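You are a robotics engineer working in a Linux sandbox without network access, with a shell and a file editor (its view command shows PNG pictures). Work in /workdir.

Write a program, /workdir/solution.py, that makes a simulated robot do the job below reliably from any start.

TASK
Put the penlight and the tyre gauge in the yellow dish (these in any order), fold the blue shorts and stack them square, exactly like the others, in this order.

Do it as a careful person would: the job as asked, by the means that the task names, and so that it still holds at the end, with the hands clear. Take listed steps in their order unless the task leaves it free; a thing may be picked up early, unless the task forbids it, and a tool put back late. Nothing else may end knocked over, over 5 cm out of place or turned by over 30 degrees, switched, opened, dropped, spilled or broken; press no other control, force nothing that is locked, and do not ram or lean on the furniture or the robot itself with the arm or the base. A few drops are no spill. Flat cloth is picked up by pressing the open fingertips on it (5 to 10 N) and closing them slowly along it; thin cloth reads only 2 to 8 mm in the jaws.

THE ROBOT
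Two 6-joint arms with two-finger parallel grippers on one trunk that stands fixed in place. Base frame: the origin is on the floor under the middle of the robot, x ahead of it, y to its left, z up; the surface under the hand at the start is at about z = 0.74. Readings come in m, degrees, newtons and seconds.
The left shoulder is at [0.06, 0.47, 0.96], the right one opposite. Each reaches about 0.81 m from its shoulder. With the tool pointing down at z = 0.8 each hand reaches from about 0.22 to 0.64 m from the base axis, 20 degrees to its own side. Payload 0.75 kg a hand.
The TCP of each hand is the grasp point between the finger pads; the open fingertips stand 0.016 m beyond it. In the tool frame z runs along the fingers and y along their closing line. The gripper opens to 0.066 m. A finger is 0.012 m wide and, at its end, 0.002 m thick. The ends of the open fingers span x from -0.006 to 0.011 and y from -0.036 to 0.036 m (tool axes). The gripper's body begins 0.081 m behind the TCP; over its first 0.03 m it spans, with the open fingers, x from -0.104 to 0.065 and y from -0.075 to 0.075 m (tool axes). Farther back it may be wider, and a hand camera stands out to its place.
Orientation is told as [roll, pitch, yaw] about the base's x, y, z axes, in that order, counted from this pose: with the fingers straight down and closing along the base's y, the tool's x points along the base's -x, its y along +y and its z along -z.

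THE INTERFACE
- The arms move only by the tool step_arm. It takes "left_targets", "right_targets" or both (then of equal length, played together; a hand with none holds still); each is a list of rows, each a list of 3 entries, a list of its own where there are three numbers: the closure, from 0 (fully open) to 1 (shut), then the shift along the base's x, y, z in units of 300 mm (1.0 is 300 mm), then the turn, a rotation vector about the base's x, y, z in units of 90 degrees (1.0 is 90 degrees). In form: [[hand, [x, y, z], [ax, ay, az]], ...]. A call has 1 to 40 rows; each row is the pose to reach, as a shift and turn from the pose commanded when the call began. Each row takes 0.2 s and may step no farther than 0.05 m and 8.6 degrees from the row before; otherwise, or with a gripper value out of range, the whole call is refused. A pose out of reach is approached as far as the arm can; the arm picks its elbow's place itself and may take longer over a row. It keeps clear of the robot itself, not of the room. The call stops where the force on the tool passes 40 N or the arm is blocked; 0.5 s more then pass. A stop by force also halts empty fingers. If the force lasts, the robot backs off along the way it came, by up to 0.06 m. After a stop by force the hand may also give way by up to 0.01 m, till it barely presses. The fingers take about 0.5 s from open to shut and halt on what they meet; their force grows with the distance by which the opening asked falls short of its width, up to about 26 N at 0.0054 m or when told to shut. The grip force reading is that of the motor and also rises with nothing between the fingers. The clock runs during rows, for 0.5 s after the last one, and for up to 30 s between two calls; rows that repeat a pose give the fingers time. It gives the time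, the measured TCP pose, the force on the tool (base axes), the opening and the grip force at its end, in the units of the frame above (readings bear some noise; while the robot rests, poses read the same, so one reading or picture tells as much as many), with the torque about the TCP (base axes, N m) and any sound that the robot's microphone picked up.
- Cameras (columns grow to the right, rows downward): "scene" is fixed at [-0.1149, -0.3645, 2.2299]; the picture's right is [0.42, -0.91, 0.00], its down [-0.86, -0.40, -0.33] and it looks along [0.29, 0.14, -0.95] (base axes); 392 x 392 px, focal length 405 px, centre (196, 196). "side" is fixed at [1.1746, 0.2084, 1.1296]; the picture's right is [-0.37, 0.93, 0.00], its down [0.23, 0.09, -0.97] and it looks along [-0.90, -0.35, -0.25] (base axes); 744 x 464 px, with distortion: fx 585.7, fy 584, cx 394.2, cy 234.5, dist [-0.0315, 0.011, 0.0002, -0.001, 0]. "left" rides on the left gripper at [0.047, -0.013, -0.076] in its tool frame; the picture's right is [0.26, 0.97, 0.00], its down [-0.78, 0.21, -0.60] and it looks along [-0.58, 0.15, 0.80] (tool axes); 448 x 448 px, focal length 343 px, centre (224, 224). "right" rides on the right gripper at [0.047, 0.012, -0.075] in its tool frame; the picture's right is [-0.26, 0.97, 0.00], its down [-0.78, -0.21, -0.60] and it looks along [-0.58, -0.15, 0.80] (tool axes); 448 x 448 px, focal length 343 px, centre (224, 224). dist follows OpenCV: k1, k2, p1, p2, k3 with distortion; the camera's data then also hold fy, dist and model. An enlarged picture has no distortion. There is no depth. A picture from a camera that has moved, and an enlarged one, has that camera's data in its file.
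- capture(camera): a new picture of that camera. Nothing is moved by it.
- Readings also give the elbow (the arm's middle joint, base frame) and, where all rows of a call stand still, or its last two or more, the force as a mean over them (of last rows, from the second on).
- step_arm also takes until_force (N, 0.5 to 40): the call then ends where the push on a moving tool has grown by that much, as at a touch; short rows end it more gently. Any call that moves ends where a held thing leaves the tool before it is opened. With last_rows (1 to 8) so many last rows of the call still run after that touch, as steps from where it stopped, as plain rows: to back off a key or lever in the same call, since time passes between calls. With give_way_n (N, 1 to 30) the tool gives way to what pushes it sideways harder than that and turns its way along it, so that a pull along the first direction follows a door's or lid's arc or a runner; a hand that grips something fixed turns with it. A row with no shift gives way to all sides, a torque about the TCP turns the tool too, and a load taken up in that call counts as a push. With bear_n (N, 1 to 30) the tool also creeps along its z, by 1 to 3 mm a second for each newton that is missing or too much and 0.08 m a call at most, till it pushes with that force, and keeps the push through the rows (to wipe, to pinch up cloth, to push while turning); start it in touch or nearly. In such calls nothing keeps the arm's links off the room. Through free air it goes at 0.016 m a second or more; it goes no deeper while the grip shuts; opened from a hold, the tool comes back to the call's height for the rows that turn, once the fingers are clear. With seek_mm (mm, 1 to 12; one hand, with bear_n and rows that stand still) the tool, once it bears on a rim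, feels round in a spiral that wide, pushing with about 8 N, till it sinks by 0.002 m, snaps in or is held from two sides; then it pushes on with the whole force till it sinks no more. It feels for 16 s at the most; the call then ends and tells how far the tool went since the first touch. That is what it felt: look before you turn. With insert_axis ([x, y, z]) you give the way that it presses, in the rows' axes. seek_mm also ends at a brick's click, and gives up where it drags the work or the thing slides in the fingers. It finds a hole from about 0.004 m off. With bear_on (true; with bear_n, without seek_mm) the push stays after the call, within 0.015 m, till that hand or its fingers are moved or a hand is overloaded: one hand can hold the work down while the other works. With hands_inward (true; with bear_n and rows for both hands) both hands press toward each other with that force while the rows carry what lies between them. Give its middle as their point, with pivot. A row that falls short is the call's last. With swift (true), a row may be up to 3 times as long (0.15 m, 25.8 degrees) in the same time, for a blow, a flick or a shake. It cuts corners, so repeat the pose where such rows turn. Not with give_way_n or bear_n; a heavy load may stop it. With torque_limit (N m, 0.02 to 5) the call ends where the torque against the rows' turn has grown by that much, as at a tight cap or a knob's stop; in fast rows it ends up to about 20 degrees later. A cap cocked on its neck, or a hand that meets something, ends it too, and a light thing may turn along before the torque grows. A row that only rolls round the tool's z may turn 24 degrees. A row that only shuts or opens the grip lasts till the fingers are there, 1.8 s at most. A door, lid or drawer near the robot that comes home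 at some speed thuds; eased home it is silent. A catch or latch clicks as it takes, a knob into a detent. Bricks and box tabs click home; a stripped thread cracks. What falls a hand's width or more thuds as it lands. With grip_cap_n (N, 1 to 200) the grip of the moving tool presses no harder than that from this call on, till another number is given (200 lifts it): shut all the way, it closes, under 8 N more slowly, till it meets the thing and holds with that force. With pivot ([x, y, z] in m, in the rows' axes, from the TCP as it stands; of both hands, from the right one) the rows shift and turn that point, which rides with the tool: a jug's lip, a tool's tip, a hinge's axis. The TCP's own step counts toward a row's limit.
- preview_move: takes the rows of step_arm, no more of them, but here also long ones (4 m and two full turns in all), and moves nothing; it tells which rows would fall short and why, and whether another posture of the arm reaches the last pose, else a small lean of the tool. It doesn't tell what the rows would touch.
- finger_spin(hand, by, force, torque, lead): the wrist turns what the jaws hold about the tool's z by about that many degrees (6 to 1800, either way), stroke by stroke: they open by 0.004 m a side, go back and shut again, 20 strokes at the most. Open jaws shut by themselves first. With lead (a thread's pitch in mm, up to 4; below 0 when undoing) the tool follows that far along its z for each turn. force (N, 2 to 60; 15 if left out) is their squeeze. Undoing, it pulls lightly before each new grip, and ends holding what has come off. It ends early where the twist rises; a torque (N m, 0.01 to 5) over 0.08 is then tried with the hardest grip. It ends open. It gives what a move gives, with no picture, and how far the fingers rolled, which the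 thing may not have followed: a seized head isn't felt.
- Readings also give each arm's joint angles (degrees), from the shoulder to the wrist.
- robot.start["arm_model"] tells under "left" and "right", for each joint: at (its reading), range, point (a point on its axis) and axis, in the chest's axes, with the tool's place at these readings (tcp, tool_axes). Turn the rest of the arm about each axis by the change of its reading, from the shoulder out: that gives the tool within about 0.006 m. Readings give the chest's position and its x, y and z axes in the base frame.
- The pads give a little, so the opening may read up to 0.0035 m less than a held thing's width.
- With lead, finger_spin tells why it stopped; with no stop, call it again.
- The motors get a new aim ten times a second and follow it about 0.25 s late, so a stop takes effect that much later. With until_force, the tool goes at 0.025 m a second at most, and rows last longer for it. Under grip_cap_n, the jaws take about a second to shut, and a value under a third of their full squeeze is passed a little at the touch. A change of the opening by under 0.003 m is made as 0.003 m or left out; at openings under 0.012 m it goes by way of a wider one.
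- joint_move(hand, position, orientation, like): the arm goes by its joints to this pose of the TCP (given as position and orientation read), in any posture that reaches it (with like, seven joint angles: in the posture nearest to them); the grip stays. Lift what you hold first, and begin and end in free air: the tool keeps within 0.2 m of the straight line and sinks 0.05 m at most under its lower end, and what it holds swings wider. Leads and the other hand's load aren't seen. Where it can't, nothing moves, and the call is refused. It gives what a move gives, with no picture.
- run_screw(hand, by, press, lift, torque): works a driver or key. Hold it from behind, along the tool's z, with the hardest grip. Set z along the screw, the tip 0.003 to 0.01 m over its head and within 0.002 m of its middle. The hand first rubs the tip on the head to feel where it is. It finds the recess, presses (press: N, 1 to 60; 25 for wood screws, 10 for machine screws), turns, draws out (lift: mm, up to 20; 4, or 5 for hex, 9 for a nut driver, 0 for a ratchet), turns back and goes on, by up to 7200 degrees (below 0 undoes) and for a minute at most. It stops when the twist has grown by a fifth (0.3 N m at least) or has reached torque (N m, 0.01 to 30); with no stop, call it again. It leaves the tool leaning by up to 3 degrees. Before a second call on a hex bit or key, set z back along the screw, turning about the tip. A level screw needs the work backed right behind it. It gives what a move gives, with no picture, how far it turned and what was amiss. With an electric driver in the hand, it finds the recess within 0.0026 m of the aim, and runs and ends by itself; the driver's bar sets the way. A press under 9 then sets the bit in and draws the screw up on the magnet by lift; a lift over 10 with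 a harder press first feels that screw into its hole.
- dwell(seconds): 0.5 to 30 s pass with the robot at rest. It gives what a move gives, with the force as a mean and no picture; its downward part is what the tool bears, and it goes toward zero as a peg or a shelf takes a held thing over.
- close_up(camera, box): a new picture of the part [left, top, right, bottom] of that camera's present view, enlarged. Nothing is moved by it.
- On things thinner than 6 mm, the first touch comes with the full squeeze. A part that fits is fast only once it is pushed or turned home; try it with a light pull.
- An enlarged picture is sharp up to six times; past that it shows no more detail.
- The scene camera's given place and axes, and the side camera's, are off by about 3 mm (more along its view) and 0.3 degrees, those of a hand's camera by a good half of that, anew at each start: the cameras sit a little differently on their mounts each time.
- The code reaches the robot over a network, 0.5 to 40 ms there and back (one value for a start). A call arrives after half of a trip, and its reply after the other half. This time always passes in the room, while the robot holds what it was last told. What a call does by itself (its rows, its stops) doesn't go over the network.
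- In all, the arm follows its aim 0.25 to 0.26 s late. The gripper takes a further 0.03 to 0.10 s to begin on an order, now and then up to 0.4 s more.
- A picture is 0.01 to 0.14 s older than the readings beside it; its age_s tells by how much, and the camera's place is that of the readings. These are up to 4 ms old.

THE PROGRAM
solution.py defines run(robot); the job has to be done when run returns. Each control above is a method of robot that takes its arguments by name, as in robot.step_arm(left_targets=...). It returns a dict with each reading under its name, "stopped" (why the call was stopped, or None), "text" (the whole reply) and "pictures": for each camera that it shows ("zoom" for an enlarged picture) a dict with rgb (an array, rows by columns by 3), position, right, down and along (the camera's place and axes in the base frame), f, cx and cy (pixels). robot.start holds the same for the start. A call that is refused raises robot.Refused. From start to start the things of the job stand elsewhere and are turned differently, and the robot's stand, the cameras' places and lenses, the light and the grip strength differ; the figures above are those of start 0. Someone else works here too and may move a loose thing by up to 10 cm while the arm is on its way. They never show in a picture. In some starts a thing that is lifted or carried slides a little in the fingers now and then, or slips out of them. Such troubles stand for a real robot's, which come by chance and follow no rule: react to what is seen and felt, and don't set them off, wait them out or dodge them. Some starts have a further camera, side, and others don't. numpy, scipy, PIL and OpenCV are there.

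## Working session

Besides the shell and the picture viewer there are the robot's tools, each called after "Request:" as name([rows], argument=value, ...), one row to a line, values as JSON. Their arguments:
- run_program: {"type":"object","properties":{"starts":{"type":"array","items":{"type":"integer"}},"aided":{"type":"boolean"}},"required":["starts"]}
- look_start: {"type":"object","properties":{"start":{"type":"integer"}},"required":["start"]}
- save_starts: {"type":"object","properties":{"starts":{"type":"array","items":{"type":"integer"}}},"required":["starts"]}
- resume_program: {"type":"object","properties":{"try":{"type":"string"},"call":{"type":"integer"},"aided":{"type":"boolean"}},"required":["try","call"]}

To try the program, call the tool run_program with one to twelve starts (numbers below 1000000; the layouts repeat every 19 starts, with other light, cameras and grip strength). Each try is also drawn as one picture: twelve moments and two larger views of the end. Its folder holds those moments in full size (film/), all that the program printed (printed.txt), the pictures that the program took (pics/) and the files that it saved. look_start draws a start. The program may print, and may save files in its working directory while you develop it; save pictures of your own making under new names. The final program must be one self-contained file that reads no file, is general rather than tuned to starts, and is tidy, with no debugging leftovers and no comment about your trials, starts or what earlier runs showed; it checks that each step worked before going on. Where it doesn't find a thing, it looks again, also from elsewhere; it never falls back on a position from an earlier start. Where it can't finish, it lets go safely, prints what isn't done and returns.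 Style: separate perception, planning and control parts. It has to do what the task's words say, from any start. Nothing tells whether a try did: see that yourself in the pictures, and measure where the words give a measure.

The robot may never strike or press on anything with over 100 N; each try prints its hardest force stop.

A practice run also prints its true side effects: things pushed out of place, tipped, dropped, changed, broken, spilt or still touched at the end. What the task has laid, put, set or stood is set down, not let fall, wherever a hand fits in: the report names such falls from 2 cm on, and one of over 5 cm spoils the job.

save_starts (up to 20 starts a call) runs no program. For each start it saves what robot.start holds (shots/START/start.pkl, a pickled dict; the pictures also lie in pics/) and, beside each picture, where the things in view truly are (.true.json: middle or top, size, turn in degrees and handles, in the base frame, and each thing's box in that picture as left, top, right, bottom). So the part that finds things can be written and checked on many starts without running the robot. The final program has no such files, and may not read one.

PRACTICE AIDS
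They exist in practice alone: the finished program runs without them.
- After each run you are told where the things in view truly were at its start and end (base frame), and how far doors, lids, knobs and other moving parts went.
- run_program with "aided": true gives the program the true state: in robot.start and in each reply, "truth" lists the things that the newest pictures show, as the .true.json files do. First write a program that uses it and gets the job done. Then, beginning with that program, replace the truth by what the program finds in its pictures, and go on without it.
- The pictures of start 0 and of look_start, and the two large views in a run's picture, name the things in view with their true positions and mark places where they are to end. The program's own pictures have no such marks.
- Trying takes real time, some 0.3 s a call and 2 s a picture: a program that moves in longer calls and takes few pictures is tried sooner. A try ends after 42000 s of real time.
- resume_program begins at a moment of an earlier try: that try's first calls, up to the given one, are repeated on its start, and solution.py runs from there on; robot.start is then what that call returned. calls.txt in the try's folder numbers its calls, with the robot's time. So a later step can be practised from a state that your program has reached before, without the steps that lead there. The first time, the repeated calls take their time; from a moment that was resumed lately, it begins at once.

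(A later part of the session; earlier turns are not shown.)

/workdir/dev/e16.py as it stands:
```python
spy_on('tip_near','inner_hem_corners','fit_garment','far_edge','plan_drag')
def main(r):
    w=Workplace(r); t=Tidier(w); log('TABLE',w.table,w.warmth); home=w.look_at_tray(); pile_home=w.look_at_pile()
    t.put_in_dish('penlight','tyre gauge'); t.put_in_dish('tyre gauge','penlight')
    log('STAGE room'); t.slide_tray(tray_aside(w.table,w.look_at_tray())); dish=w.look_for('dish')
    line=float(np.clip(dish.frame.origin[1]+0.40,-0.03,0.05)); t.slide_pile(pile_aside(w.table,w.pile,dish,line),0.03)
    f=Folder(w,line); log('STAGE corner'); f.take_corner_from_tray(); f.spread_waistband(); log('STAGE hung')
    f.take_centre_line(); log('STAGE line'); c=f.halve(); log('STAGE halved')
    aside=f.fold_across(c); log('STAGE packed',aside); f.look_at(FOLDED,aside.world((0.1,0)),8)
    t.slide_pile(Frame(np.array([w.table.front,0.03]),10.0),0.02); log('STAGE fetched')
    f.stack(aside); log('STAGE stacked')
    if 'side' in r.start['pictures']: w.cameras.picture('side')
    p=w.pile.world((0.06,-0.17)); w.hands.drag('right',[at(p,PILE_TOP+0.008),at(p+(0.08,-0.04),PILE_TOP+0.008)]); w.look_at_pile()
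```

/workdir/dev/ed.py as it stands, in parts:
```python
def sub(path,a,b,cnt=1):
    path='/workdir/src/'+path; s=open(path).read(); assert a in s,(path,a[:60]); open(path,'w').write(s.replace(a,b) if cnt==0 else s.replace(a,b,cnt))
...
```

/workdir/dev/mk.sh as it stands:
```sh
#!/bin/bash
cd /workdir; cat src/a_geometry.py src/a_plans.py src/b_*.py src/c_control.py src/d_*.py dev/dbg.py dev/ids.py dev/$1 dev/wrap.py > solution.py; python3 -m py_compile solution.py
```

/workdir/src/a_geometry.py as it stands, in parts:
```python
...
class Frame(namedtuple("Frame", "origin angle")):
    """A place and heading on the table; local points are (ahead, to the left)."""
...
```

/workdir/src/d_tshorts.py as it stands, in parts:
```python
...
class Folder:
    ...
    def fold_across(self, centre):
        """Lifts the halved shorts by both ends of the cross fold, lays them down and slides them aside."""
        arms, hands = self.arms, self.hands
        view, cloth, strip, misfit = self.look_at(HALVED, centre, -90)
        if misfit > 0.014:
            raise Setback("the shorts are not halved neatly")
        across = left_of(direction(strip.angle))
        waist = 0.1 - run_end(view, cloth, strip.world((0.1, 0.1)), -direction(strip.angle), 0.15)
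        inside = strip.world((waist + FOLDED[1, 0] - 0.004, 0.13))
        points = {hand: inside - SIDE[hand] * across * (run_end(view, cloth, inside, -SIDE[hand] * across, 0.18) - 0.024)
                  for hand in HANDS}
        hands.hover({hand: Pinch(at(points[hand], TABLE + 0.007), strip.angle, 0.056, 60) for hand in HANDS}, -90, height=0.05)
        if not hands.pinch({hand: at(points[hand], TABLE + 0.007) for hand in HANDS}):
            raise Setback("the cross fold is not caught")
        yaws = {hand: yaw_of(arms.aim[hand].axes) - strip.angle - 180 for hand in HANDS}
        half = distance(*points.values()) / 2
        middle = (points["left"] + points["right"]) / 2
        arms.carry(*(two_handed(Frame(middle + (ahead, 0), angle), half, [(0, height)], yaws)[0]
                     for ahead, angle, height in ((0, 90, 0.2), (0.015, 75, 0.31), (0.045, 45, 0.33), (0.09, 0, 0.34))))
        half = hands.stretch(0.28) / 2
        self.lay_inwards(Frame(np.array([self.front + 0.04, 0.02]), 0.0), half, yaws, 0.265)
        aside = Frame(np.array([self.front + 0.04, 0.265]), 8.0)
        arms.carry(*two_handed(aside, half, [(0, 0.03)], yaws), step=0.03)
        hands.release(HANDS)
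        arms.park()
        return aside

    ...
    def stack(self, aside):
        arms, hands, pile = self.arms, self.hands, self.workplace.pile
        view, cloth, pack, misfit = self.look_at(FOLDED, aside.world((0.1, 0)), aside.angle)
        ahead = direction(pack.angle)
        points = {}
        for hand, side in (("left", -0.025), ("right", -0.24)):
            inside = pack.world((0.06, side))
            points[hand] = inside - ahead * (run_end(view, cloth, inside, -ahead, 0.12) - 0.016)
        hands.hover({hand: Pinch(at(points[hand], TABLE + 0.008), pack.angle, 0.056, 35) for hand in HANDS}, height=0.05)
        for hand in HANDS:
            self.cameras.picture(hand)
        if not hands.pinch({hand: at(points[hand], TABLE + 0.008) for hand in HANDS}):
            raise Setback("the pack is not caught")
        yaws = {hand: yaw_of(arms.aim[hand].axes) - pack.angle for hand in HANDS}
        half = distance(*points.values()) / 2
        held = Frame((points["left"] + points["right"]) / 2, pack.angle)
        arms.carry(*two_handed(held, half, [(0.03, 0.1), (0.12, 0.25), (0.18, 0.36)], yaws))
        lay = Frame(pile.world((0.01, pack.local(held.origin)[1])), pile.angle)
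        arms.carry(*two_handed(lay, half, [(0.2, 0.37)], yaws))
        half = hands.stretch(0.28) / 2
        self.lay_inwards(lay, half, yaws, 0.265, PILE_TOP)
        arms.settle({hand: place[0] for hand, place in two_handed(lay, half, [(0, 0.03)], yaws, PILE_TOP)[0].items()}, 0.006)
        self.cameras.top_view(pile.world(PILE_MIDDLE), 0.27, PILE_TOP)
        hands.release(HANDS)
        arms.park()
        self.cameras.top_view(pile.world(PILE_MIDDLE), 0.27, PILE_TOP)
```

```bash
cd /workdir; cat src/b_perception.py src/b_cloth.py; cat dev/dbg.py dev/ids.py dev/wrap.py
```

```text
# ----------------------------------------------------------------------------
# Perception
# ----------------------------------------------------------------------------

Box = namedtuple("Box", "frame length width")
Table = namedtuple("Table", "near left right front")
Look = namedtuple("Look", "colour height length width")

LOOKS = {
    "penlight": Look("red", 0.018, 0.066, 0.024),
    "tyre gauge": Look("green", 0.016, 0.069, 0.024),
    "dish": Look("yellow", 0.025, 0.150, 0.104),
}
TRAY_HEIGHT = 0.045

COLOURS = {
    "blue": lambda red, green, blue: blue - red > 0.16 * (blue + 10),
    "red": lambda red, green, blue: red > 1.65 * np.maximum(green, blue) + 5,
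    "green": lambda red, green, blue: green > 1.17 * np.maximum(red, blue) + 3,
    "yellow": lambda red, green, blue: (blue < 0.66 * np.minimum(red, green)) & (green > 0.6 * red) & (red > 80),
}
# Corners of a wedge that encloses a finger, from its inner face in the tool frame.
FINGER = np.array([(x, y, z) for z, xs, ys in ((0.017, (-0.007, 0.012), (-0.001, 0.004)),
                                               (-0.055, (-0.028, 0.028), (-0.001, 0.028))) for x in xs for y in ys])
HELD_THING = np.array([(x, y, z) for x in (-0.05, 0.05) for y in (-0.015, 0.015) for z in (-0.006, 0.016)])


def project(picture, points):
    """Pixels (column, row) of points in the base frame, and their depths."""
    offset = np.asarray(points, float) - picture["position"]
    depth = offset @ picture["along"]
    scale = picture["f"] / np.maximum(depth, 1e-3)
    return np.stack([picture["cx"] + scale * (offset @ picture["right"]),
                     picture["cy"] + scale * (offset @ picture["down"])], -1), depth


def gripper_silhouette(picture, position, axes, opening, holding):
    """The pixels of a hand camera's picture that its own fingers cover, and the thing that they hold."""
    covered = np.zeros(picture["rgb"].shape[:2], np.uint8)
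    for corners in [(FINGER + (0, opening / 2, 0)) * (1, side, 1) for side in (1, -1)] + [HELD_THING] * holding:
        pixels, _ = project(picture, position + corners @ axes.T)
        cv2.fillConvexPoly(covered, cv2.convexHull(pixels.astype(np.int32)), 1)
    return covered


class TopView:
    """A picture laid out on a level plane; columns run along x and rows along y."""

    def __init__(self, picture, centre, half, z=TABLE, cell=0.002, covered=None):
        self.picture, self.cell, self.z = picture, cell, z
        self.eye = np.asarray(picture["position"])
        self.centre = np.asarray(centre, float)[:2]
        self.origin = self.centre - half
        steps = np.arange(int(2 * half / cell) + 1) * cell
        xs, ys = np.meshgrid(self.origin[0] + steps, self.origin[1] + steps)
        self.points = np.stack([xs, ys], -1)
        pixels, depth = project(picture, np.stack([xs, ys, np.full_like(xs, z)], -1))
        pixels = (pixels - 0.5).astype(np.float32)
        rows, columns = picture["rgb"].shape[:2]
        self.framed = (depth > 0.02) & (pixels >= 0).all(-1) & (pixels <= (columns - 1, rows - 1)).all(-1)
        self.seen = self.framed if covered is None else self.framed & (cv2.remap(covered, pixels, None, cv2.INTER_NEAREST) == 0)
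        self.rgb = cv2.remap(picture["rgb"].astype(np.float32), pixels, None, cv2.INTER_LINEAR,
                             borderMode=cv2.BORDER_REPLICATE)
        self.channels = np.moveaxis(cv2.GaussianBlur(self.rgb, (0, 0), 0.8), -1, 0)

    def world(self, pixels):
        return self.origin + np.asarray(pixels, float) * self.cell

    def pixels(self, points):
        return (np.asarray(points, float)[..., :2] - self.origin) / self.cell

    def sample(self, image, points):
        columns, rows = np.moveaxis(np.clip(np.rint(self.pixels(points)).astype(int), 0, len(image) - 1), -1, 0)
        return image[rows, columns]

    def coloured(self, colour):
        return COLOURS[colour](*self.channels) & self.seen

    def warmth(self):
        red, _, blue = self.channels
        return (red - blue) / (red + blue + 10)

    def within(self, point, radius):
        return np.linalg.norm(self.points - np.asarray(point)[:2], axis=-1) < radius

    def grown(self, mask, margin):
        """The mask, widened by a margin or narrowed by a negative one."""
        if margin < 0:
            return ndimage.distance_transform_edt(mask) * self.cell > -margin
        return ndimage.distance_transform_edt(~mask) * self.cell <= margin if mask.any() else mask

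    def area(self, mask):
        return mask.sum() * self.cell ** 2

    def beneath(self, depth):
        """Where the points at this depth under the plane appear."""
        return self.points + (self.eye[:2] - self.points) * depth / (self.eye[2] - self.z + depth)

    def behind(self, z):
        """What the view's points hide, or show, on the plane at another height."""
        return self.points + (self.points - self.eye[:2]) * (self.z - z) / (self.eye[2] - self.z)

    def top_face(self, mask, height):
        """The silhouette of an upright thing without the sides that the camera sees."""
        return mask & self.sample(mask | ~self.seen, self.beneath(height))

    def box(self, mask):
        """The smallest rectangle round a patch, headed along its length."""
        centre, sides, angle = cv2.minAreaRect(np.argwhere(mask)[:, ::-1].astype(np.float32))
        frame = Frame(self.world(centre), wrapped(angle + (90 if sides[1] > sides[0] else 0), 180))
        return Box(frame, (max(sides) + 1) * self.cell, (min(sides) + 1) * self.cell)


def largest_patch(mask):
    labels, count = ndimage.label(mask)
    return labels == 1 + np.argmax(np.bincount(labels.ravel())[1:]) if count else mask


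def fit_outline(view, mask, corners, guesses, hidden=None):
    """The frame in which an outline best matches a patch, and the mean distance between their edges."""
    clear = view.grown(view.seen if hidden is None else view.seen & ~hidden, -3 * view.cell)
    edge = (mask ^ ndimage.binary_erosion(mask)) & clear
    if not edge.any():
        return guesses[0], np.inf
    gaps = ndimage.distance_transform_edt(~edge) * view.cell * np.where(mask, -1, 1) - view.cell / 2
    outline = along_outline(corners)
    middle = outline.mean(axis=0)

    def misfit(pose, shown):
        points = Frame(pose[:2], pose[2] * 500).world(outline[shown] - middle)
        return ndimage.map_coordinates(gaps, view.pixels(points).T[::-1], order=1, mode="nearest")

    def refined(frame):
        for _ in range(3):
            shown = view.sample(clear, frame.world(outline))
            if shown.sum() < 10:
                return frame, np.inf
            guess = np.array([*frame.world(middle), frame.angle / 500])
            fit = optimize.least_squares(lambda pose: np.append(misfit(pose, shown), 0.3 * (pose - guess)), guess,
                                         loss="soft_l1", f_scale=0.003, x_scale=0.01, max_nfev=25)
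            frame = Frame(Frame(fit.x[:2], fit.x[2] * 500).world(-middle), wrapped(fit.x[2] * 500))
        return frame, float(np.abs(fit.fun).mean())

    return min(map(refined, guesses), key=lambda result: result[1])


def table_patch(view):
    """The table's top, with all that stands on it, and the warmth of its colour."""
    warmth, brightness = view.warmth(), view.channels[0]
    ahead = view.seen & view.within((0.55, 0.0), 0.35) & (warmth > 0.04)
    usual = np.median(warmth[ahead])
    bare = view.seen & (np.abs(warmth - usual) < 0.5 * usual) & (brightness > 0.6 * np.median(brightness[ahead]))
    bare = largest_patch(view.grown(bare, -0.015))
    hull = cv2.convexHull(np.argwhere(view.grown(bare, 0.015))[:, ::-1].astype(np.int32))
    return cv2.fillConvexPoly(np.zeros(bare.shape, np.uint8), hull, 1) > 0, usual


def find_thing(view, name, allowed=True):
    """The rectangle round a thing that is known by its colour, or None unless it shows as a whole."""
    look = LOOKS[name]
    mask = view.coloured(look.colour) & allowed
    mask = mask & largest_patch(view.grown(mask, 0.006))
    mask = view.top_face(ndimage.binary_fill_holes(mask), look.height if name == "dish" else 0.0)
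    if mask.sum() < 3:
        return None
    box = view.box(mask)
    whole = 0.8 * look.length < box.length < 1.4 * look.length and look.width - 0.012 < box.width < look.width + 0.025
    return box if whole else None


def refind_dish(view, dish):
    """The dish's frame from the hand that holds a thing over it, or None if it has gone."""
    hidden = view.coloured("red") | ndimage.binary_fill_holes(view.coloured("green"))
    shown = view.seen & ~view.grown(hidden, 0.002)
    yellow = COLOURS["yellow"](*view.channels) & view.framed
    evidence = np.where(yellow, 1.0, -1.0 * shown).astype(np.float32)
    pull = 0.002 * np.linalg.norm(view.points - dish.frame.origin, axis=-1) / view.cell ** 2
    scores = []
    for turn in np.arange(-15, 16, 3.0):
        local = Frame(view.centre, dish.frame.angle + turn).local(view.points)
        inside = (np.abs(local) < (dish.length / 2, dish.width / 2)).all(axis=-1).astype(np.float32)
        score = cv2.filter2D(evidence, -1, inside, borderType=cv2.BORDER_CONSTANT) - pull
        scores.append((score.max(), Frame(view.points.reshape(-1, 2)[np.argmax(score)], dish.frame.angle + turn)))
    score, frame = max(scores, key=lambda entry: entry[0])
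    return frame if view.area(yellow) > 0.0006 and score > 0.5 * yellow.sum() - pull.max() / 2 else None


def find_tray(view, table_warmth, on_table, known=None):
    """The rectangle of the tray's rim, or None."""
    grey = view.seen & on_table & (view.warmth() < 0.6 * table_warmth)
    core = largest_patch(view.grown(ndimage.binary_fill_holes(view.grown(grey, 0.004)), -0.03))
    if not core.any():
        return None
    rim = view.top_face(view.grown(core, 0.026) | ~on_table, TRAY_HEIGHT) & view.grown(core, 0.03)
    box = view.box(rim)
    if known:
        corners = rectangle(known.length, known.width)
        box = known._replace(frame=fit_outline(view, rim, corners, [box.frame], view.grown(~on_table, 0.01))[0])
    return box if 0.15 < box.width < box.length < 0.4 else None


class Cameras:
    def __init__(self, robot, arms):
        self.robot, self.arms = robot, arms
        self.scene = self.picture("scene")

    def picture(self, camera):
        return self.robot.capture(camera=camera)["pictures"][camera]

    def overview(self):
        return TopView(self.picture("scene"), (0.6, 0.0), 1.1, TABLE + 0.01, 0.004)

    def top_view(self, centre, half, z=TABLE, cell=0.002):
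        """The surroundings of a point, from an enlarged scene picture."""
        middle, depth = project(self.scene, at(centre, z))
        size = np.array(self.scene["rgb"].shape[1::-1])
        reach = min(half * self.scene["f"] / depth, size.min() // 2)
        middle = np.clip(middle, reach, size - reach)
        box = [int(value) for value in (*(middle - reach), *(middle + reach))]
        return TopView(self.robot.close_up(camera="scene", box=box)["pictures"]["zoom"], centre, half, z, cell)

    def hand_view(self, hand, centre, half, z=TABLE, cell=0.001, holding=False):
        picture, arms = self.picture(hand), self.arms
        covered = gripper_silhouette(picture, arms.position(hand), arms.axes(hand), arms.opening(hand), holding)
        return TopView(picture, centre, half, z, cell, covered)


Tip = namedtuple("Tip", "point inward sharpness")


def cloth_tips(view, cloth, bare, radius=0.022):
    """Corners of the cloth's silhouette that stand out over bare ground."""
    size = int(radius / view.cell)
    disk = cv2.getStructuringElement(cv2.MORPH_ELLIPSE, (2 * size + 1,) * 2).astype(np.float32)
    cloth = view.grown(view.grown(cloth, -0.003), 0.003)
    share = cv2.filter2D((bare & ~cloth).astype(np.float32), -1, disk / disk.sum())
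    share *= cloth & ~ndimage.binary_erosion(cloth)
    peaks = (share > 0.53) & (share < 0.8) & (share == ndimage.maximum_filter(share, 2 * size))
    return [Tip(point, unit(view.points[cloth & view.within(point, radius)].mean(axis=0) - point), sharpness)
            for point, sharpness in zip(view.points[peaks], share[peaks])]


def tip_near(view, point, radius=0.03):
    """The cloth's corner close to where it is expected, or None."""
    cloth = view.coloured("blue")
    tips = cloth_tips(view, cloth, view.seen, 0.016)
    tips = [tip for tip in tips if distance(tip.point, point) < radius]
    return max(tips, key=lambda tip: tip.sharpness - 4 * distance(tip.point, point), default=None)


def run_end(view, mask, start, way, longest):
    """How far a patch goes on from a point in it."""
    steps = np.arange(0, longest, view.cell)
    inside = view.sample(mask, start + steps[:, None] * way)
    return longest if inside.all() else steps[np.argmin(inside)]


def inner_hem_corners(view, cloth, guess):
    """The corners of the left and right leg beside the gap between them, or None."""
    brightness = view.channels[2]
    size = int(0.014 / view.cell) | 1
    cloth = cloth & (brightness > 0.68 * ndimage.grey_closing(brightness, (size, size)))
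    cloth = view.grown(view.grown(cloth, -0.003), 0.003)
    local = guess.local(view.points)
    across = cv2.morphologyEx(cloth.astype(np.uint8), cv2.MORPH_CLOSE, np.ones((int(0.08 / view.cell) | 1, 1), np.uint8),
                              borderType=cv2.BORDER_CONSTANT, borderValue=0) > 0
    gap = across & ~cloth & view.seen & (np.abs(local[..., 1]) < 0.08) & (np.abs(local[..., 0]) < 0.14)
    labels, count = ndimage.label(ndimage.binary_dilation(gap))
    patches = [gap & (labels == label) for label in range(1, count + 1)]
    gap = max(patches, key=lambda patch: np.ptp(local[patch][:, 0]), default=None)
    if gap is None or np.ptp(local[gap][:, 0]) < 0.015:
        return None
    points = local[gap]
    end = points[:, 0].max()
    mouth = points[np.abs(points[:, 0] - max(end - 0.018, points[:, 0].min())) < 0.004]
    corners = []
    for side, edge in ((1, mouth[:, 1].max()), (-1, mouth[:, 1].min())):
        start = guess.world((mouth[0, 0], edge + side * 0.013))
        corners.append(guess.world((mouth[0, 0] + run_end(view, cloth, start, direction(guess.angle), 0.06), edge)))
    return np.array(corners)


def far_edge(view, cloth):
    """The middle and the heading of the cloth's farthest edge."""
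    xs = view.points[..., 0]
    box = view.box(cloth & (xs > np.percentile(xs[cloth], 99) - 0.07))
    frame = Frame(box.frame.origin, wrapped(box.frame.angle + 90, 180))
    start = frame.world((-0.03, 0))
    return Frame(start + direction(frame.angle) * run_end(view, cloth, start, direction(frame.angle), 0.1), frame.angle)


def fit_garment(view, mask, outline, angles, hidden=None):
    """Fits an outline to a patch of cloth, trying it at several headings."""
    centre = view.points[mask].mean(axis=0)
    middle = along_outline(outline).mean(axis=0)
    return fit_outline(view, mask, outline, [Frame(Frame(centre, angle).world(-middle), angle) for angle in angles], hidden)

import time,pickle
np.set_printoptions(precision=3,suppress=True,linewidth=200)
LOG=open('log.txt','w',buffering=1); T0=time.time()
def log(*a): print(*a,file=LOG)
class Spy:
    "robot wrapper that keeps the truth"
    def __init__(s,r): s._r=r; s.start=r.start; s.Refused=r.Refused; s.truth={}; s.keep(r.start); s.n=0; s.last=None
    def keep(s,r):
        for t in sorted(r.get('truth') or [],key=lambda t:t.get('centre',[0,0,0])[2]): s.truth[t['name']]=t
    def __getattr__(s,n):
        def f(**k):
            r=getattr(s._r,n)(**k); s.n+=1
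            if n in('capture','close_up'):
                s.keep(r); t=next((t for t in r.get('truth') or [] if t['name']=='blue shorts'),None)
                log(f'#{s.n} {n} {k.get("camera")}',*(('cloth',np.array(t['own_corners']).round(3).tolist(),'neck',t['neck'],'open',t['lies_open'],'top',t['top_z']) if t and k.get('camera') in('scene',) and t['own_corners']!=s.last else ())); s.last=t['own_corners'] if t and k.get('camera')=='scene' else s.last
            return r
        return f
    def cloth(s):
        t=s.truth['blue shorts']; return (*np.array(t['own_corners']),np.array(t['neck']))
_play=Arms._play
def play(s,rows,options):
    import sys
    ok=_play(s,rows,options); f=sys._getframe(1); names=[]
    while f and len(names)<2:
        if f.f_code.co_name not in('<genexpr>','move','shift','carry','set_closure','play','travel','settle'): names.append(f.f_code.co_name)
        f=f.f_back
    o=f"#{s.robot.n} [{s.readings['clock']:.1f} rt{time.time()-T0:.0f}] {'<'.join(names)}"
    for h in rows[0]: o+=f" | {h[0]} {s.position(h)} e{np.round((s.position(h)-rows[-1][h].position)*1000).astype(int)} F{np.round(s.force(h)).astype(int)} o{s.opening(h)} g{s.grip_force(h):.0f} y{yaw_of(s.axes(h)):.0f} t{np.degrees(np.arccos(min(1,-s.axes(h)[2,2]))):.0f}"
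    log(o)
    for l in s.readings['text'].split('\n'):
        if not l.startswith(('clock','left_','right_','chest','left joints','right joints','stops so far')): log('    >>',l.replace('out of reach, approached as far as the arm can','OOR')[:130])
    return ok
Arms._play=play
def cover(p,P,r=0.04):
    v=TopView(p,P,r,P[2]); return v.coloured('blue')[np.linalg.norm(v.points-P[:2],axis=-1)<r].mean()

def _show(v):
    if isinstance(v,Box): return f'Box({_show(v.frame)} {v.length:.3f}x{v.width:.3f})'
    if isinstance(v,Frame): return f'F({np.asarray(v.origin)} {v.angle:.1f})'
    if isinstance(v,tuple): return '('+', '.join(map(_show,v))+')'
    if isinstance(v,float): return f'{v:.3f}'
    if isinstance(v,np.ndarray) and v.size>12: return 'arr'
    if isinstance(v,np.ndarray): return str(v.round(3).tolist())
    return str(v)
def spy_on(*names):
    for n in names:
        def w(*a,_f=globals()[n],_n=n,**k):
            v=_f(*a,**k); log('   =',_n,*[x for x in a if isinstance(x,str)],_show(v)); return v
        globals()[n]=w
spy_on('find_thing','refind_dish','find_tray')
IDS={405.3: 0, 307.9: 1, 344.2: 2, 273.0: 3, 291.2: 4, 346.9: 5, 303.9: 6, 283.8: 7, 267.1: 8, 300.0: 9, 302.7: 10, 312.3: 11, 274.3: 12, 330.0: 13, 273.8: 14, 272.1: 15, 279.9: 16, 412.6: 17, 278.9: 18}

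def run(robot):
    import traceback
    try: main(Spy(robot))
    except Exception as e:
        log(traceback.format_exc()); print('ERR',repr(e)[:100])
```

```bash
cd /workdir; cat dev/ft16.py dev/ed.py dev/stages.py
```

```text
exec(open('/workdir/dev/fake.py').read())
import pickle; PILES=pickle.load(open('/workdir/dev/piles.pkl','rb'))
TR={2:(.665,.421,-2),4:(.6,.48,8),8:(.64,.48,0),13:(.645,.47,-6)}
for i in (map(int,sys.argv[1:]) if sys.argv[1:] else range(19)):
    f=Fake(i); r=Spy(f); log('=====',i); T=truth(i); w=Workplace(r); dish=Box(Frame(np.array(T['yellow dish inside']['top'][:2]),90.),.15,.104)
    t=T.get('grey laundry tray'); t=(*t['centre'][:2],t['yaw']) if t else TR[i]; tray=Box(Frame(np.array(t[:2]),t[2]),.3,.23); g=tray_aside(w.table,tray)
    w.tray=tray; w.pile=Frame(*PILES[i]); a=w.arms; Td=Tidier(w); w.look_for=lambda n:dish; w.cloth_in=lambda v:(None,None)
    seq=iter([tray,tray._replace(frame=Frame(g,t[2]))]); w.look_at_tray=lambda:next(seq); tray=tray._replace(frame=Frame(g,t[2]))
    def lp(goal): a.park(); w.pile=goal
    w.look_at_pile=lp; tip_near=lambda v,p:Tip(p,None,1); line=float(np.clip(dish.frame.origin[1]+0.40,-0.03,0.05)); pa=pile_aside(w.table,w.pile,dish,line)
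    try:
        Td.slide_tray(g); Td.slide_pile(pa,0.03); F=Folder(w,line)
        F.pinch_tip('left',Tip(tray.frame.world((-0.05,0.105)),np.array([0,-1.]),1),0.747,0.026,t[2]+90,10)
        F.second_corner=lambda:Tip(a.position('left')[:2]+(0.115,-0.075),direction(160),1); w.hands.stretch=lambda l:{0.38:0.335,0.45:0.41,0.28:0.235}[l]
        F.spread_waistband(); w.hands.span=lambda:0.33
        F.hems_from_above=lambda:np.array([(F.front+.015,line-.015),(F.front+.015,line+.015)]); inner_hem_corners=lambda v,c,g:None; run_end=lambda v,m,s,way,l:{0.08:0.046,0.15:0.1,0.18:0.137,0.12:0.06}[l]
        far_edge=lambda v,c:Frame(np.array([0.56,line]),0.)
        F.take_centre_line(); c=F.halve(); F.look_at=lambda o,c,an:(None,None,Frame(c+(-0.135,0.22),-90.) if an==-90 else Frame(Frame(c,an).world((-0.11,0.14)),an),0)
        x=F.fold_across(c); Td.slide_pile(Frame(np.array([w.table.front,0.03]),10.0),0.02); F.stack(x); e=''
    except Exception as ex: import traceback; e=repr(ex)+str([l.name for l in traceback.extract_tb(ex.__traceback__)][1:4])
    print(i,round(f.t),np.array(w.table).round(2),(g-t[:2]).round(2),g.round(2),round(line,2),(pa.origin-PILES[i][0]).round(2),e)
def sub(path,a,b,cnt=1):
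    path='/workdir/src/'+path; s=open(path).read(); assert a in s,(path,a[:60]); open(path,'w').write(s.replace(a,b) if cnt==0 else s.replace(a,b,cnt))
def between(path,a,b,new):
    path='/workdir/src/'+path; s=open(path).read(); i=s.index(a); j=s.index(b,i+1) if b else len(s); open(path,'w').write(s[:i]+new+s[j:])
# stages.py RUN size stage... : top views of the scene zooms that belong to given stages, one row per start
exec(open('/workdir/dev/lib.py').read())
def pics_of(d):
    "(call number, camera, file) for each picture that the program took"
    L=open(d+'/log.txt').read().split('\n'); fs=[f for f in sorted(glob.glob(d+'/pics/*.png')) if not os.path.basename(f).startswith('000')]
    out=[]; stage='start'; last=''
    for i,l in enumerate(L):
        if l.startswith('STAGE'): stage=l.split()[1]
        m=re.match(r'#(\d+) (capture|close_up) (\w+)',l)
        if m: out.append(dict(n=int(m[1]),cam='zoom' if m[2]=='close_up' else m[3],stage=stage,file=fs[len(out)],after=last,next=L[i+1],line=l))
        m=re.match(r'#\d+ \[[^\]]*\] (\S+)',l)
        if m: last=m[1]
    return out
def runs(r): return [d for x in r.split(',') for d in sorted(glob.glob(f'/workdir/runs/{x}' if 'start' in x else f'/workdir/runs/{x}*'))]
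def zoom_view(p,half=None,z=TABLE+0.005,cell=0.002):
    c=p['position']+(lambda d:d*(z-p['position'][2])/d[2])(p['along']+(p['rgb'].shape[1]/2-p['cx'])/p['f']*p['right']+(p['rgb'].shape[0]/2-p['cy'])/p['f']*p['down'])
    return TopView(p,c[:2],half or 0.33,z,cell)
if __name__=='__main__':
    S=int(sys.argv[2]); ncol=int(sys.argv[3]); ims=[]
    for d in runs(sys.argv[1]):
        P=pics_of(d); row=[]
        for spec in sys.argv[4:]:
            st,cam,k=spec.split(':'); sel=[q for q in P if q['stage']==st and q['cam']==cam]
            try: q=sel[int(k)]
            except IndexError: row.append(np.zeros((S,S,3),np.uint8)); continue
            p=pic(q['file']); t=f"{d.split('start')[1]} {st} #{q['n']}"
            if cam=='zoom': row.append(show(zoom_view(p),txt=t,size=S))
            else:
                i=cv2.resize(p['rgb'],(S,S),interpolation=cv2.INTER_AREA); i=np.clip(i*(245/max(np.percentile(i,98),120)),0,255).astype(np.uint8); cv2.putText(i,t,(2,12),0,0.42,(255,0,0),1); row.append(i)
        if any(r.any() for r in row): ims+=row
    save(grid(ims,ncol),'a')
```

```bash
cd /workdir; cat > /tmp/p.py <<'E'
exec(open('/workdir/dev/ed.py').read())
sub('d_tshorts.py',"aside = Frame(np.array([self.front + 0.04, 0.265]), 8.0)","aside = Frame(np.array([self.front + 0.025, 0.25]), 8.0)")
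sub('d_tshorts.py',"[(0.03, 0.1), (0.12, 0.25), (0.18, 0.36)], yaws))","[(0.02, 0.1), (0.05, 0.25), (0.05, 0.34)], yaws))")
E
python3 /tmp/p.py; sed -i 's/Frame(Frame(c,an).world((-0.11,0.14)),an)/Frame(Frame(c,an).world((-0.12,0.135)),an)/' dev/ft16.py; dev/mk.sh e16.py; cd dev; time python3 ft16.py; grep BAD /tmp/fk/log.txt | cut -c1-200 | head -20
```

```text
0 174 [ 0.24  0.47 -0.93  0.26] [0.15 0.24] [0.69 0.35] -0.03 [0. 0.] 
1 180 [ 0.19  0.82 -0.6   0.26] [0.   0.04] [0.53 0.55] 0.05 [ 0.   -0.17] 
2 166 [ 0.33  0.77 -0.56  0.36] [0.   0.13] [0.66 0.55] 0.03 [ 0.   -0.03] 
3 173 [ 0.18  0.6  -0.82  0.26] [0.23 0.18] [0.74 0.44] -0.03 [0. 0.] 
4 184 [ 0.28  0.71 -0.72  0.31] [0.   0.08] [0.6  0.56] -0.02 [ 0.   -0.06] 
5 181 [ 0.18  0.72 -0.68  0.26] [0.   0.08] [0.49 0.55] -0.02 [ 0.04 -0.12] 
6 174 [ 0.19  0.59 -0.82  0.26] [0.26 0.14] [0.74 0.41] -0.03 [0. 0.] 
7 173 [ 0.28  0.62 -0.82  0.31] [0.13 0.08] [0.75 0.38] -0.03 [0. 0.] 
8 182 [ 0.34  0.76 -0.66  0.36] [0.   0.07] [0.64 0.55] 0.03 [ 0.   -0.09] 
9 182 [ 0.18  0.7  -0.72  0.26] [0.06 0.07] [0.56 0.55] -0.02 [ 0.  -0.2] 
10 173 [ 0.26  0.61 -0.83  0.29] [0.18 0.06] [0.76 0.43] -0.03 [0. 0.] 
11 173 [ 0.18  0.55 -0.86  0.26] [0.21 0.09] [0.73 0.4 ] -0.03 [0. 0.] 
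12 184 [ 0.23  0.66 -0.77  0.26] [0.14 0.1 ] [0.72 0.5 ] -0.03 [ 0.   -0.09] 
13 183 [ 0.33  0.76 -0.66  0.35] [0.   0.08] [0.64 0.55] 0.03 [ 0.   -0.18] 
14 173 [ 0.23  0.56 -0.86  0.26] [0.19 0.18] [0.69 0.39] -0.03 [0. 0.] 
15 183 [ 0.28  0.72 -0.71  0.31] [0.   0.08] [0.61 0.55] -0.02 [ 0.   -0.05] 
16 173 [ 0.25  0.66 -0.77  0.27] [0.18 0.13] [0.75 0.46] -0.03 [0. 0.] 
17 186 [ 0.23  0.56 -0.81  0.26] [0.18 0.19] [0.74 0.42] -0.03 [ 0.   -0.04] 
18 174 [ 0.18  0.5  -0.92  0.26] [0.22 0.09] [0.69 0.36] -0.03 [0. 0.] 
    >> BAD {'left': -1}
real	0m57.625s
user	0m55.281s
sys	0m1.166s
```

Request:
run_program(starts=[57,58,59,60,61,62,64,65,66,68,70,75], aided=true)

```text
start 57: the program ran to its end; ended at 172 s after 143 calls; force stops 0; side effects: work shorts on the floor; picture: runs/024_start57/film.png
truly, at the start (base frame, m): penlight middle [0.282, 0.1, 0.751], turned -90.0 degrees; yellow dish inside top [0.32, -0.67, 0.744], turned -90.0 degrees; tyre gauge middle [0.343, 0.278, 0.749], turned -22.0 degrees; blue shorts middle [0.521, 0.103, 0.777], its own corners (two of the hem, then the upper outer ends) [[0.509, 0.058, 0.745], [0.639, 0.064, 0.745], [0.64, 0.168, 0.75], [0.493, 0.197, 0.746]], the middle of its top edge [0.597, 0.122, 0.745], 18% lying open; grey laundry tray middle [0.542, 0.109, 0.762], turned -1.0 degrees
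truly, at the end (base frame, m): penlight middle [0.301, -0.653, 0.755], turned 91.0 degrees; yellow dish inside top [0.32, -0.67, 0.744], turned -90.0 degrees; tyre gauge middle [0.336, -0.662, 0.753], turned 92.0 degrees; blue shorts middle [0.202, 0.151, 0.04], its own corners (two of the hem, then the upper outer ends) [[0.168, 0.059, 0.047], [0.346, 0.133, 0.001], [0.186, 0.024, 0.048], [0.034, 0.274, 0.023]], the middle of its top edge [0.092, 0.143, 0.052], 23% lying open; yellow dish middle [0.32, -0.67, 0.752], turned -90.0 degrees
ERR Setback('the shorts do not lie flat')

start 58: the program ran to its end; ended at 369 s after 261 calls; force stops 0; side effects: work shorts pile was pushed out of place; picture: runs/024_start58/film.png
truly, at the start (base frame, m): penlight middle [0.301, 0.319, 0.751], turned 115.0 degrees; yellow dish inside top [0.27, -0.32, 0.744], turned -90.0 degrees; tyre gauge middle [0.29, 0.574, 0.749], turned 156.0 degrees; blue shorts middle [0.513, 0.505, 0.777], its own corners (two of the hem, then the upper outer ends) [[0.5, 0.46, 0.745], [0.63, 0.462, 0.745], [0.635, 0.566, 0.75], [0.488, 0.6, 0.746]], the middle of its top edge [0.59, 0.521, 0.745], 18% lying open; grey laundry tray middle [0.534, 0.51, 0.762], turned -3.0 degrees; yellow dish middle [0.27, -0.32, 0.752], turned -90.0 degrees; folded blue shorts middle [0.534, -0.274, 0.764], turned -92.0 degrees
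truly, at the end (base frame, m): penlight middle [0.251, -0.32, 0.755], turned 87.0 degrees; yellow dish inside top [0.268, -0.319, 0.744], turned -88.0 degrees; tyre gauge middle [0.285, -0.319, 0.753], turned 89.0 degrees; blue shorts middle [0.399, -0.092, 0.784], its own corners (two of the hem, then the upper outer ends) [[0.486, -0.202, 0.784], [0.467, -0.217, 0.774], [0.577, -0.096, 0.796], [0.565, -0.064, 0.773]], the middle of its top edge [0.509, 0.063, 0.788], 30% lying open

start 59: the program ran to its end; ended at 222 s after 192 calls; force stops 0; side effects: work shorts pile was pushed out of place; picture: runs/024_start59/film.png
truly, at the start (base frame, m): penlight middle [0.461, 0.478, 0.751], turned 80.0 degrees; yellow dish inside top [0.42, -0.37, 0.744], turned -90.0 degrees; tyre gauge middle [0.399, 0.481, 0.749], turned -108.0 degrees; blue shorts middle [0.644, 0.415, 0.777], its own corners (two of the hem, then the upper outer ends) [[0.632, 0.37, 0.745], [0.762, 0.375, 0.745], [0.764, 0.48, 0.75], [0.617, 0.51, 0.746]], the middle of its top edge [0.72, 0.434, 0.745], 18% lying open; yellow dish middle [0.42, -0.37, 0.752], turned -90.0 degrees; folded blue shorts middle [0.68, -0.392, 0.764], turned -88.0 degrees; folded blue shorts middle [0.673, -0.394, 0.748], turned -91.0 degrees
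truly, at the end (base frame, m): penlight middle [0.396, -0.379, 0.755], turned -93.0 degrees; yellow dish inside top [0.42, -0.37, 0.744], turned -90.0 degrees; tyre gauge middle [0.431, -0.362, 0.753], turned 87.0 degrees; blue shorts middle [0.479, 0.024, 0.738], its own corners (two of the hem, then the upper outer ends) [[0.298, 0.226, 0.659], [0.301, -0.143, 0.648], [0.688, -0.137, 0.746], [0.691, 0.185, 0.746]], the middle of its top edge [0.676, 0.014, 0.742], 68% lying open; yellow dish middle [0.42, -0.37, 0.752], turned -90.0 degrees
ERR Setback('the shorts do not lie flat')

start 60: the program ran to its end; ended at 236 s after 188 calls; force stops 0; side effects: none; picture: runs/024_start60/film.png
truly, at the start (base frame, m): penlight middle [0.283, 0.304, 0.751], turned 177.0 degrees; yellow dish inside top [0.27, -0.52, 0.744], turned -90.0 degrees; tyre gauge middle [0.39, 0.041, 0.749], turned -26.0 degrees; blue shorts middle [0.49, 0.247, 0.777], its own corners (two of the hem, then the upper outer ends) [[0.488, 0.2, 0.745], [0.614, 0.233, 0.745], [0.594, 0.335, 0.75], [0.444, 0.333, 0.746]], the middle of its top edge [0.561, 0.281, 0.745], 18% lying open; grey laundry tray middle [0.509, 0.257, 0.762], turned 10.0 degrees
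truly, at the end (base frame, m): penlight middle [0.25, -0.534, 0.755], turned -94.0 degrees; yellow dish inside top [0.27, -0.52, 0.744], turned -90.0 degrees; tyre gauge middle [0.287, -0.52, 0.753], turned 88.0 degrees; blue shorts middle [0.678, 0.018, 0.755], its own corners (two of the hem, then the upper outer ends) [[0.792, -0.19, 0.742], [0.842, -0.172, 0.743], [0.737, 0.227, 0.744], [0.633, 0.238, 0.744]], the middle of its top edge [0.643, 0.222, 0.773], 35% lying open; yellow dish middle [0.27, -0.52, 0.752], turned -90.0 degrees
ERR Setback('the left hand does not reach [ 0.76 -0.02  0.76]')

start 61: the program ran to its end; ended at 246 s after 212 calls; force stops 0; side effects: none; picture: runs/024_start61/film.png
truly, at the start (base frame, m): penlight middle [0.352, 0.516, 0.751], turned 118.0 degrees; yellow dish inside top [0.37, -0.42, 0.744], turned -90.0 degrees; tyre gauge middle [0.527, 0.224, 0.749], turned -26.0 degrees; blue shorts middle [0.59, 0.456, 0.777], its own corners (two of the hem, then the upper outer ends) [[0.587, 0.41, 0.745], [0.714, 0.441, 0.745], [0.694, 0.544, 0.75], [0.544, 0.543, 0.746]], the middle of its top edge [0.66, 0.49, 0.745], 18% lying open; grey laundry tray middle [0.609, 0.466, 0.762], turned 10.0 degrees
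truly, at the end (base frame, m): penlight middle [0.344, -0.411, 0.755], turned 92.0 degrees; yellow dish inside top [0.37, -0.42, 0.744], turned -90.0 degrees; tyre gauge middle [0.379, -0.429, 0.753], turned -89.0 degrees; blue shorts middle [0.457, -0.035, 0.741], its own corners (two of the hem, then the upper outer ends) [[0.245, 0.195, 0.69], [0.254, -0.313, 0.697], [0.688, -0.194, 0.751], [0.679, 0.126, 0.741]], the middle of its top edge [0.66, -0.036, 0.742], 85% lying open; yellow dish middle [0.37, -0.42, 0.752], turned -90.0 degrees
ERR Setback('the shorts do not lie flat')

start 62: the program ran to its end; ended at 215 s after 187 calls; force stops 0; side effects: work shorts pile was pushed out of place; picture: runs/024_start62/film.png
truly, at the start (base frame, m): penlight middle [0.288, 0.385, 0.751], turned 64.0 degrees; yellow dish inside top [0.27, -0.42, 0.744], turned -90.0 degrees; tyre gauge middle [0.374, 0.292, 0.749], turned 168.0 degrees; blue shorts middle [0.468, 0.465, 0.777], its own corners (two of the hem, then the upper outer ends) [[0.458, 0.42, 0.745], [0.588, 0.431, 0.745], [0.585, 0.535, 0.75], [0.437, 0.558, 0.746]], the middle of its top edge [0.543, 0.487, 0.745], 18% lying open; grey laundry tray middle [0.489, 0.472, 0.762], turned 1.0 degrees; folded blue shorts middle [0.504, -0.313, 0.764], turned -65.0 degrees
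truly, at the end (base frame, m): penlight middle [0.252, -0.433, 0.755], turned -95.0 degrees; yellow dish inside top [0.27, -0.42, 0.744], turned -90.0 degrees; tyre gauge middle [0.287, -0.414, 0.753], turned 85.0 degrees; blue shorts middle [0.456, 0.529, 0.777], its own corners (two of the hem, then the upper outer ends) [[0.443, 0.485, 0.745], [0.578, 0.489, 0.745], [0.578, 0.593, 0.75], [0.431, 0.625, 0.746]], the middle of its top edge [0.534, 0.545, 0.745], 18% lying open; yellow dish middle [0.27, -0.42, 0.752], turned -90.0 degrees
ERR Setback('the pile does not slide to its place')

start 64: the program ran to its end; ended at 246 s after 186 calls; force stops 0; side effects: none; picture: runs/024_start64/film.png
truly, at the start (base frame, m): penlight middle [0.384, 0.471, 0.751], turned -126.0 degrees; yellow dish inside top [0.37, -0.52, 0.744], turned -90.0 degrees; tyre gauge middle [0.381, 0.287, 0.749], turned 149.0 degrees; blue shorts middle [0.6, 0.296, 0.777], its own corners (two of the hem, then the upper outer ends) [[0.58, 0.254, 0.745], [0.709, 0.236, 0.745], [0.73, 0.338, 0.75], [0.59, 0.394, 0.746]], the middle of its top edge [0.678, 0.3, 0.745], 18% lying open
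truly, at the end (base frame, m): penlight middle [0.34, -0.534, 0.755], turned -95.0 degrees; yellow dish inside top [0.37, -0.52, 0.744], turned -90.0 degrees; tyre gauge middle [0.381, -0.53, 0.753], turned -94.0 degrees; blue shorts middle [0.699, -0.028, 0.753], its own corners (two of the hem, then the upper outer ends) [[0.758, -0.256, 0.742], [0.822, -0.233, 0.757], [0.726, 0.206, 0.767], [0.724, 0.171, 0.741]], the middle of its top edge [0.826, 0.097, 0.748], 44% lying open; yellow dish middle [0.37, -0.52, 0.752], turned -90.0 degrees
ERR Setback('the left hand does not reach [ 0.61 -0.06  0.76]')

start 65: the program ran to its end; ended at 236 s after 197 calls; force stops 0; side effects: work shorts pile was pushed out of place; picture: runs/024_start65/film.png
truly, at the start (base frame, m): penlight middle [0.438, 0.425, 0.751], turned 111.0 degrees; yellow dish inside top [0.42, -0.37, 0.744], turned -90.0 degrees; tyre gauge middle [0.399, 0.305, 0.749], turned 105.0 degrees; blue shorts middle [0.621, 0.473, 0.777], its own corners (two of the hem, then the upper outer ends) [[0.609, 0.428, 0.745], [0.739, 0.432, 0.745], [0.741, 0.537, 0.75], [0.594, 0.567, 0.746]], the middle of its top edge [0.697, 0.491, 0.745], 18% lying open; grey laundry tray middle [0.642, 0.478, 0.762], turned -2.0 degrees
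truly, at the end (base frame, m): penlight middle [0.399, -0.352, 0.755], turned 88.0 degrees; yellow dish inside top [0.42, -0.37, 0.744], turned -90.0 degrees; tyre gauge middle [0.433, -0.354, 0.753], turned 88.0 degrees; blue shorts middle [0.495, 0.009, 0.745], its own corners (two of the hem, then the upper outer ends) [[0.297, 0.217, 0.676], [0.314, -0.218, 0.708], [0.71, -0.144, 0.746], [0.685, 0.181, 0.746]], the middle of its top edge [0.686, 0.012, 0.741], 71% lying open; yellow dish middle [0.42, -0.37, 0.752], turned -90.0 degrees
ERR Setback('the shorts do not lie flat')

start 66: the program ran to its end; ended at 211 s after 218 calls; force stops 0; side effects: none; picture: runs/024_start66/film.png
truly, at the start (base frame, m): penlight middle [0.248, 0.442, 0.751], turned -69.0 degrees; yellow dish inside top [0.27, -0.42, 0.744], turned -90.0 degrees; tyre gauge middle [0.27, 0.209, 0.749], turned -80.0 degrees; blue shorts middle [0.475, 0.473, 0.777], its own corners (two of the hem, then the upper outer ends) [[0.458, 0.43, 0.745], [0.588, 0.419, 0.745], [0.602, 0.523, 0.75], [0.46, 0.571, 0.746]], the middle of its top edge [0.553, 0.482, 0.745], 18% lying open; grey laundry tray middle [0.497, 0.477, 0.762], turned -9.0 degrees; folded blue shorts middle [0.497, -0.328, 0.764], turned -109.0 degrees; folded blue shorts middle [0.5, -0.315, 0.748], turned -111.0 degrees
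truly, at the end (base frame, m): penlight middle [0.254, -0.423, 0.755], turned -89.0 degrees; yellow dish inside top [0.27, -0.42, 0.744], turned -90.0 degrees; tyre gauge middle [0.27, 0.209, 0.749], turned -80.0 degrees; blue shorts middle [0.475, 0.473, 0.777], its own corners (two of the hem, then the upper outer ends) [[0.458, 0.43, 0.745], [0.588, 0.419, 0.745], [0.602, 0.523, 0.75], [0.46, 0.571, 0.746]], the middle of its top edge [0.553, 0.482, 0.745], 18% lying open; grey laundry tray middle [0.497, 0.477, 0.762], turned -9.0 degrees; yellow dish middle [0.27, -0.42, 0.752], turned -90.0 degrees
ERR Setback('the tyre gauge does not get into the dish')

start 68: the program ran to its end; ended at 370 s after 254 calls; force stops 1, the hardest at 48 N; side effects: work shorts pile was pushed out of place; picture: runs/024_start68/film.png
truly, at the start (base frame, m): penlight middle [0.296, 0.329, 0.751], turned 124.0 degrees; yellow dish inside top [0.27, -0.57, 0.744], turned -90.0 degrees; tyre gauge middle [0.268, 0.089, 0.749], turned -159.0 degrees; blue shorts middle [0.495, 0.303, 0.777], its own corners (two of the hem, then the upper outer ends) [[0.477, 0.26, 0.745], [0.607, 0.248, 0.745], [0.622, 0.352, 0.75], [0.48, 0.4, 0.746]], the middle of its top edge [0.573, 0.311, 0.745], 18% lying open; grey laundry tray middle [0.516, 0.306, 0.762], turned -9.0 degrees
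truly, at the end (base frame, m): penlight middle [0.245, -0.581, 0.755], turned -73.0 degrees; yellow dish inside top [0.269, -0.569, 0.744], turned -89.0 degrees; tyre gauge middle [0.28, -0.58, 0.753], turned -81.0 degrees; blue shorts middle [0.416, -0.065, 0.774], its own corners (two of the hem, then the upper outer ends) [[0.513, 0.046, 0.744], [0.462, -0.189, 0.741], [0.555, -0.18, 0.753], [0.555, 0.038, 0.746]], the middle of its top edge [0.527, -0.004, 0.755], 35% lying open; yellow dish middle [0.269, -0.569, 0.752], turned -89.0 degrees
ERR Setback('the pile is not to be seen')

start 70: the program ran to its end; ended at 205 s after 173 calls; force stops 0; side effects: work shorts pile was pushed out of place; picture: runs/024_start70/film.png
truly, at the start (base frame, m): penlight middle [0.425, 0.517, 0.751], turned -106.0 degrees; yellow dish inside top [0.42, -0.37, 0.744], turned -90.0 degrees; tyre gauge middle [0.37, 0.393, 0.749], turned 66.0 degrees; blue shorts middle [0.624, 0.47, 0.777], its own corners (two of the hem, then the upper outer ends) [[0.609, 0.426, 0.745], [0.74, 0.422, 0.745], [0.748, 0.526, 0.75], [0.603, 0.566, 0.746]], the middle of its top edge [0.701, 0.483, 0.745], 18% lying open; yellow dish middle [0.42, -0.37, 0.752], turned -90.0 degrees
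truly, at the end (base frame, m): penlight middle [0.392, -0.355, 0.755], turned 95.0 degrees; yellow dish inside top [0.419, -0.37, 0.744], turned -90.0 degrees; tyre gauge middle [0.429, -0.369, 0.753], turned -90.0 degrees; blue shorts middle [0.653, 0.473, 0.776], its own corners (two of the hem, then the upper outer ends) [[0.637, 0.431, 0.745], [0.774, 0.425, 0.745], [0.78, 0.529, 0.75], [0.635, 0.571, 0.746]], the middle of its top edge [0.732, 0.484, 0.745], 19% lying open; grey laundry tray middle [0.675, 0.479, 0.762], turned -7.0 degrees
ERR Setback('the shorts do not come out of the tray')

start 75: the program ran to its end; ended at 366 s after 252 calls; force stops 0; side effects: work shorts pile was pushed out of place; picture: runs/024_start75/film.png
truly, at the start (base frame, m): penlight middle [0.245, 0.14, 0.751], turned 156.0 degrees; yellow dish inside top [0.27, -0.62, 0.744], turned -90.0 degrees; tyre gauge middle [0.244, 0.372, 0.749], turned 61.0 degrees; blue shorts middle [0.447, 0.265, 0.777], its own corners (two of the hem, then the upper outer ends) [[0.432, 0.221, 0.745], [0.563, 0.217, 0.745], [0.572, 0.321, 0.75], [0.427, 0.362, 0.746]], the middle of its top edge [0.525, 0.278, 0.745], 18% lying open; grey laundry tray middle [0.469, 0.27, 0.762], turned -6.0 degrees
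truly, at the end (base frame, m): penlight middle [0.25, -0.622, 0.755], turned -85.0 degrees; yellow dish inside top [0.27, -0.62, 0.744], turned -90.0 degrees; tyre gauge middle [0.284, -0.61, 0.753], turned 95.0 degrees; blue shorts middle [0.434, -0.01, 0.774], its own corners (two of the hem, then the upper outer ends) [[0.57, 0.112, 0.742], [0.448, -0.218, 0.774], [0.582, -0.099, 0.791], [0.543, 0.201, 0.757]], the middle of its top edge [0.558, 0.042, 0.787], 42% lying open; yellow dish middle [0.27, -0.62, 0.752], turned -90.0 degrees
```

```bash
cd /workdir
python3 dev/stages.py 024 260 6 hung:zoom:0 hung:zoom:1 hung:zoom:2 && echo ok
```

```text
ok
```

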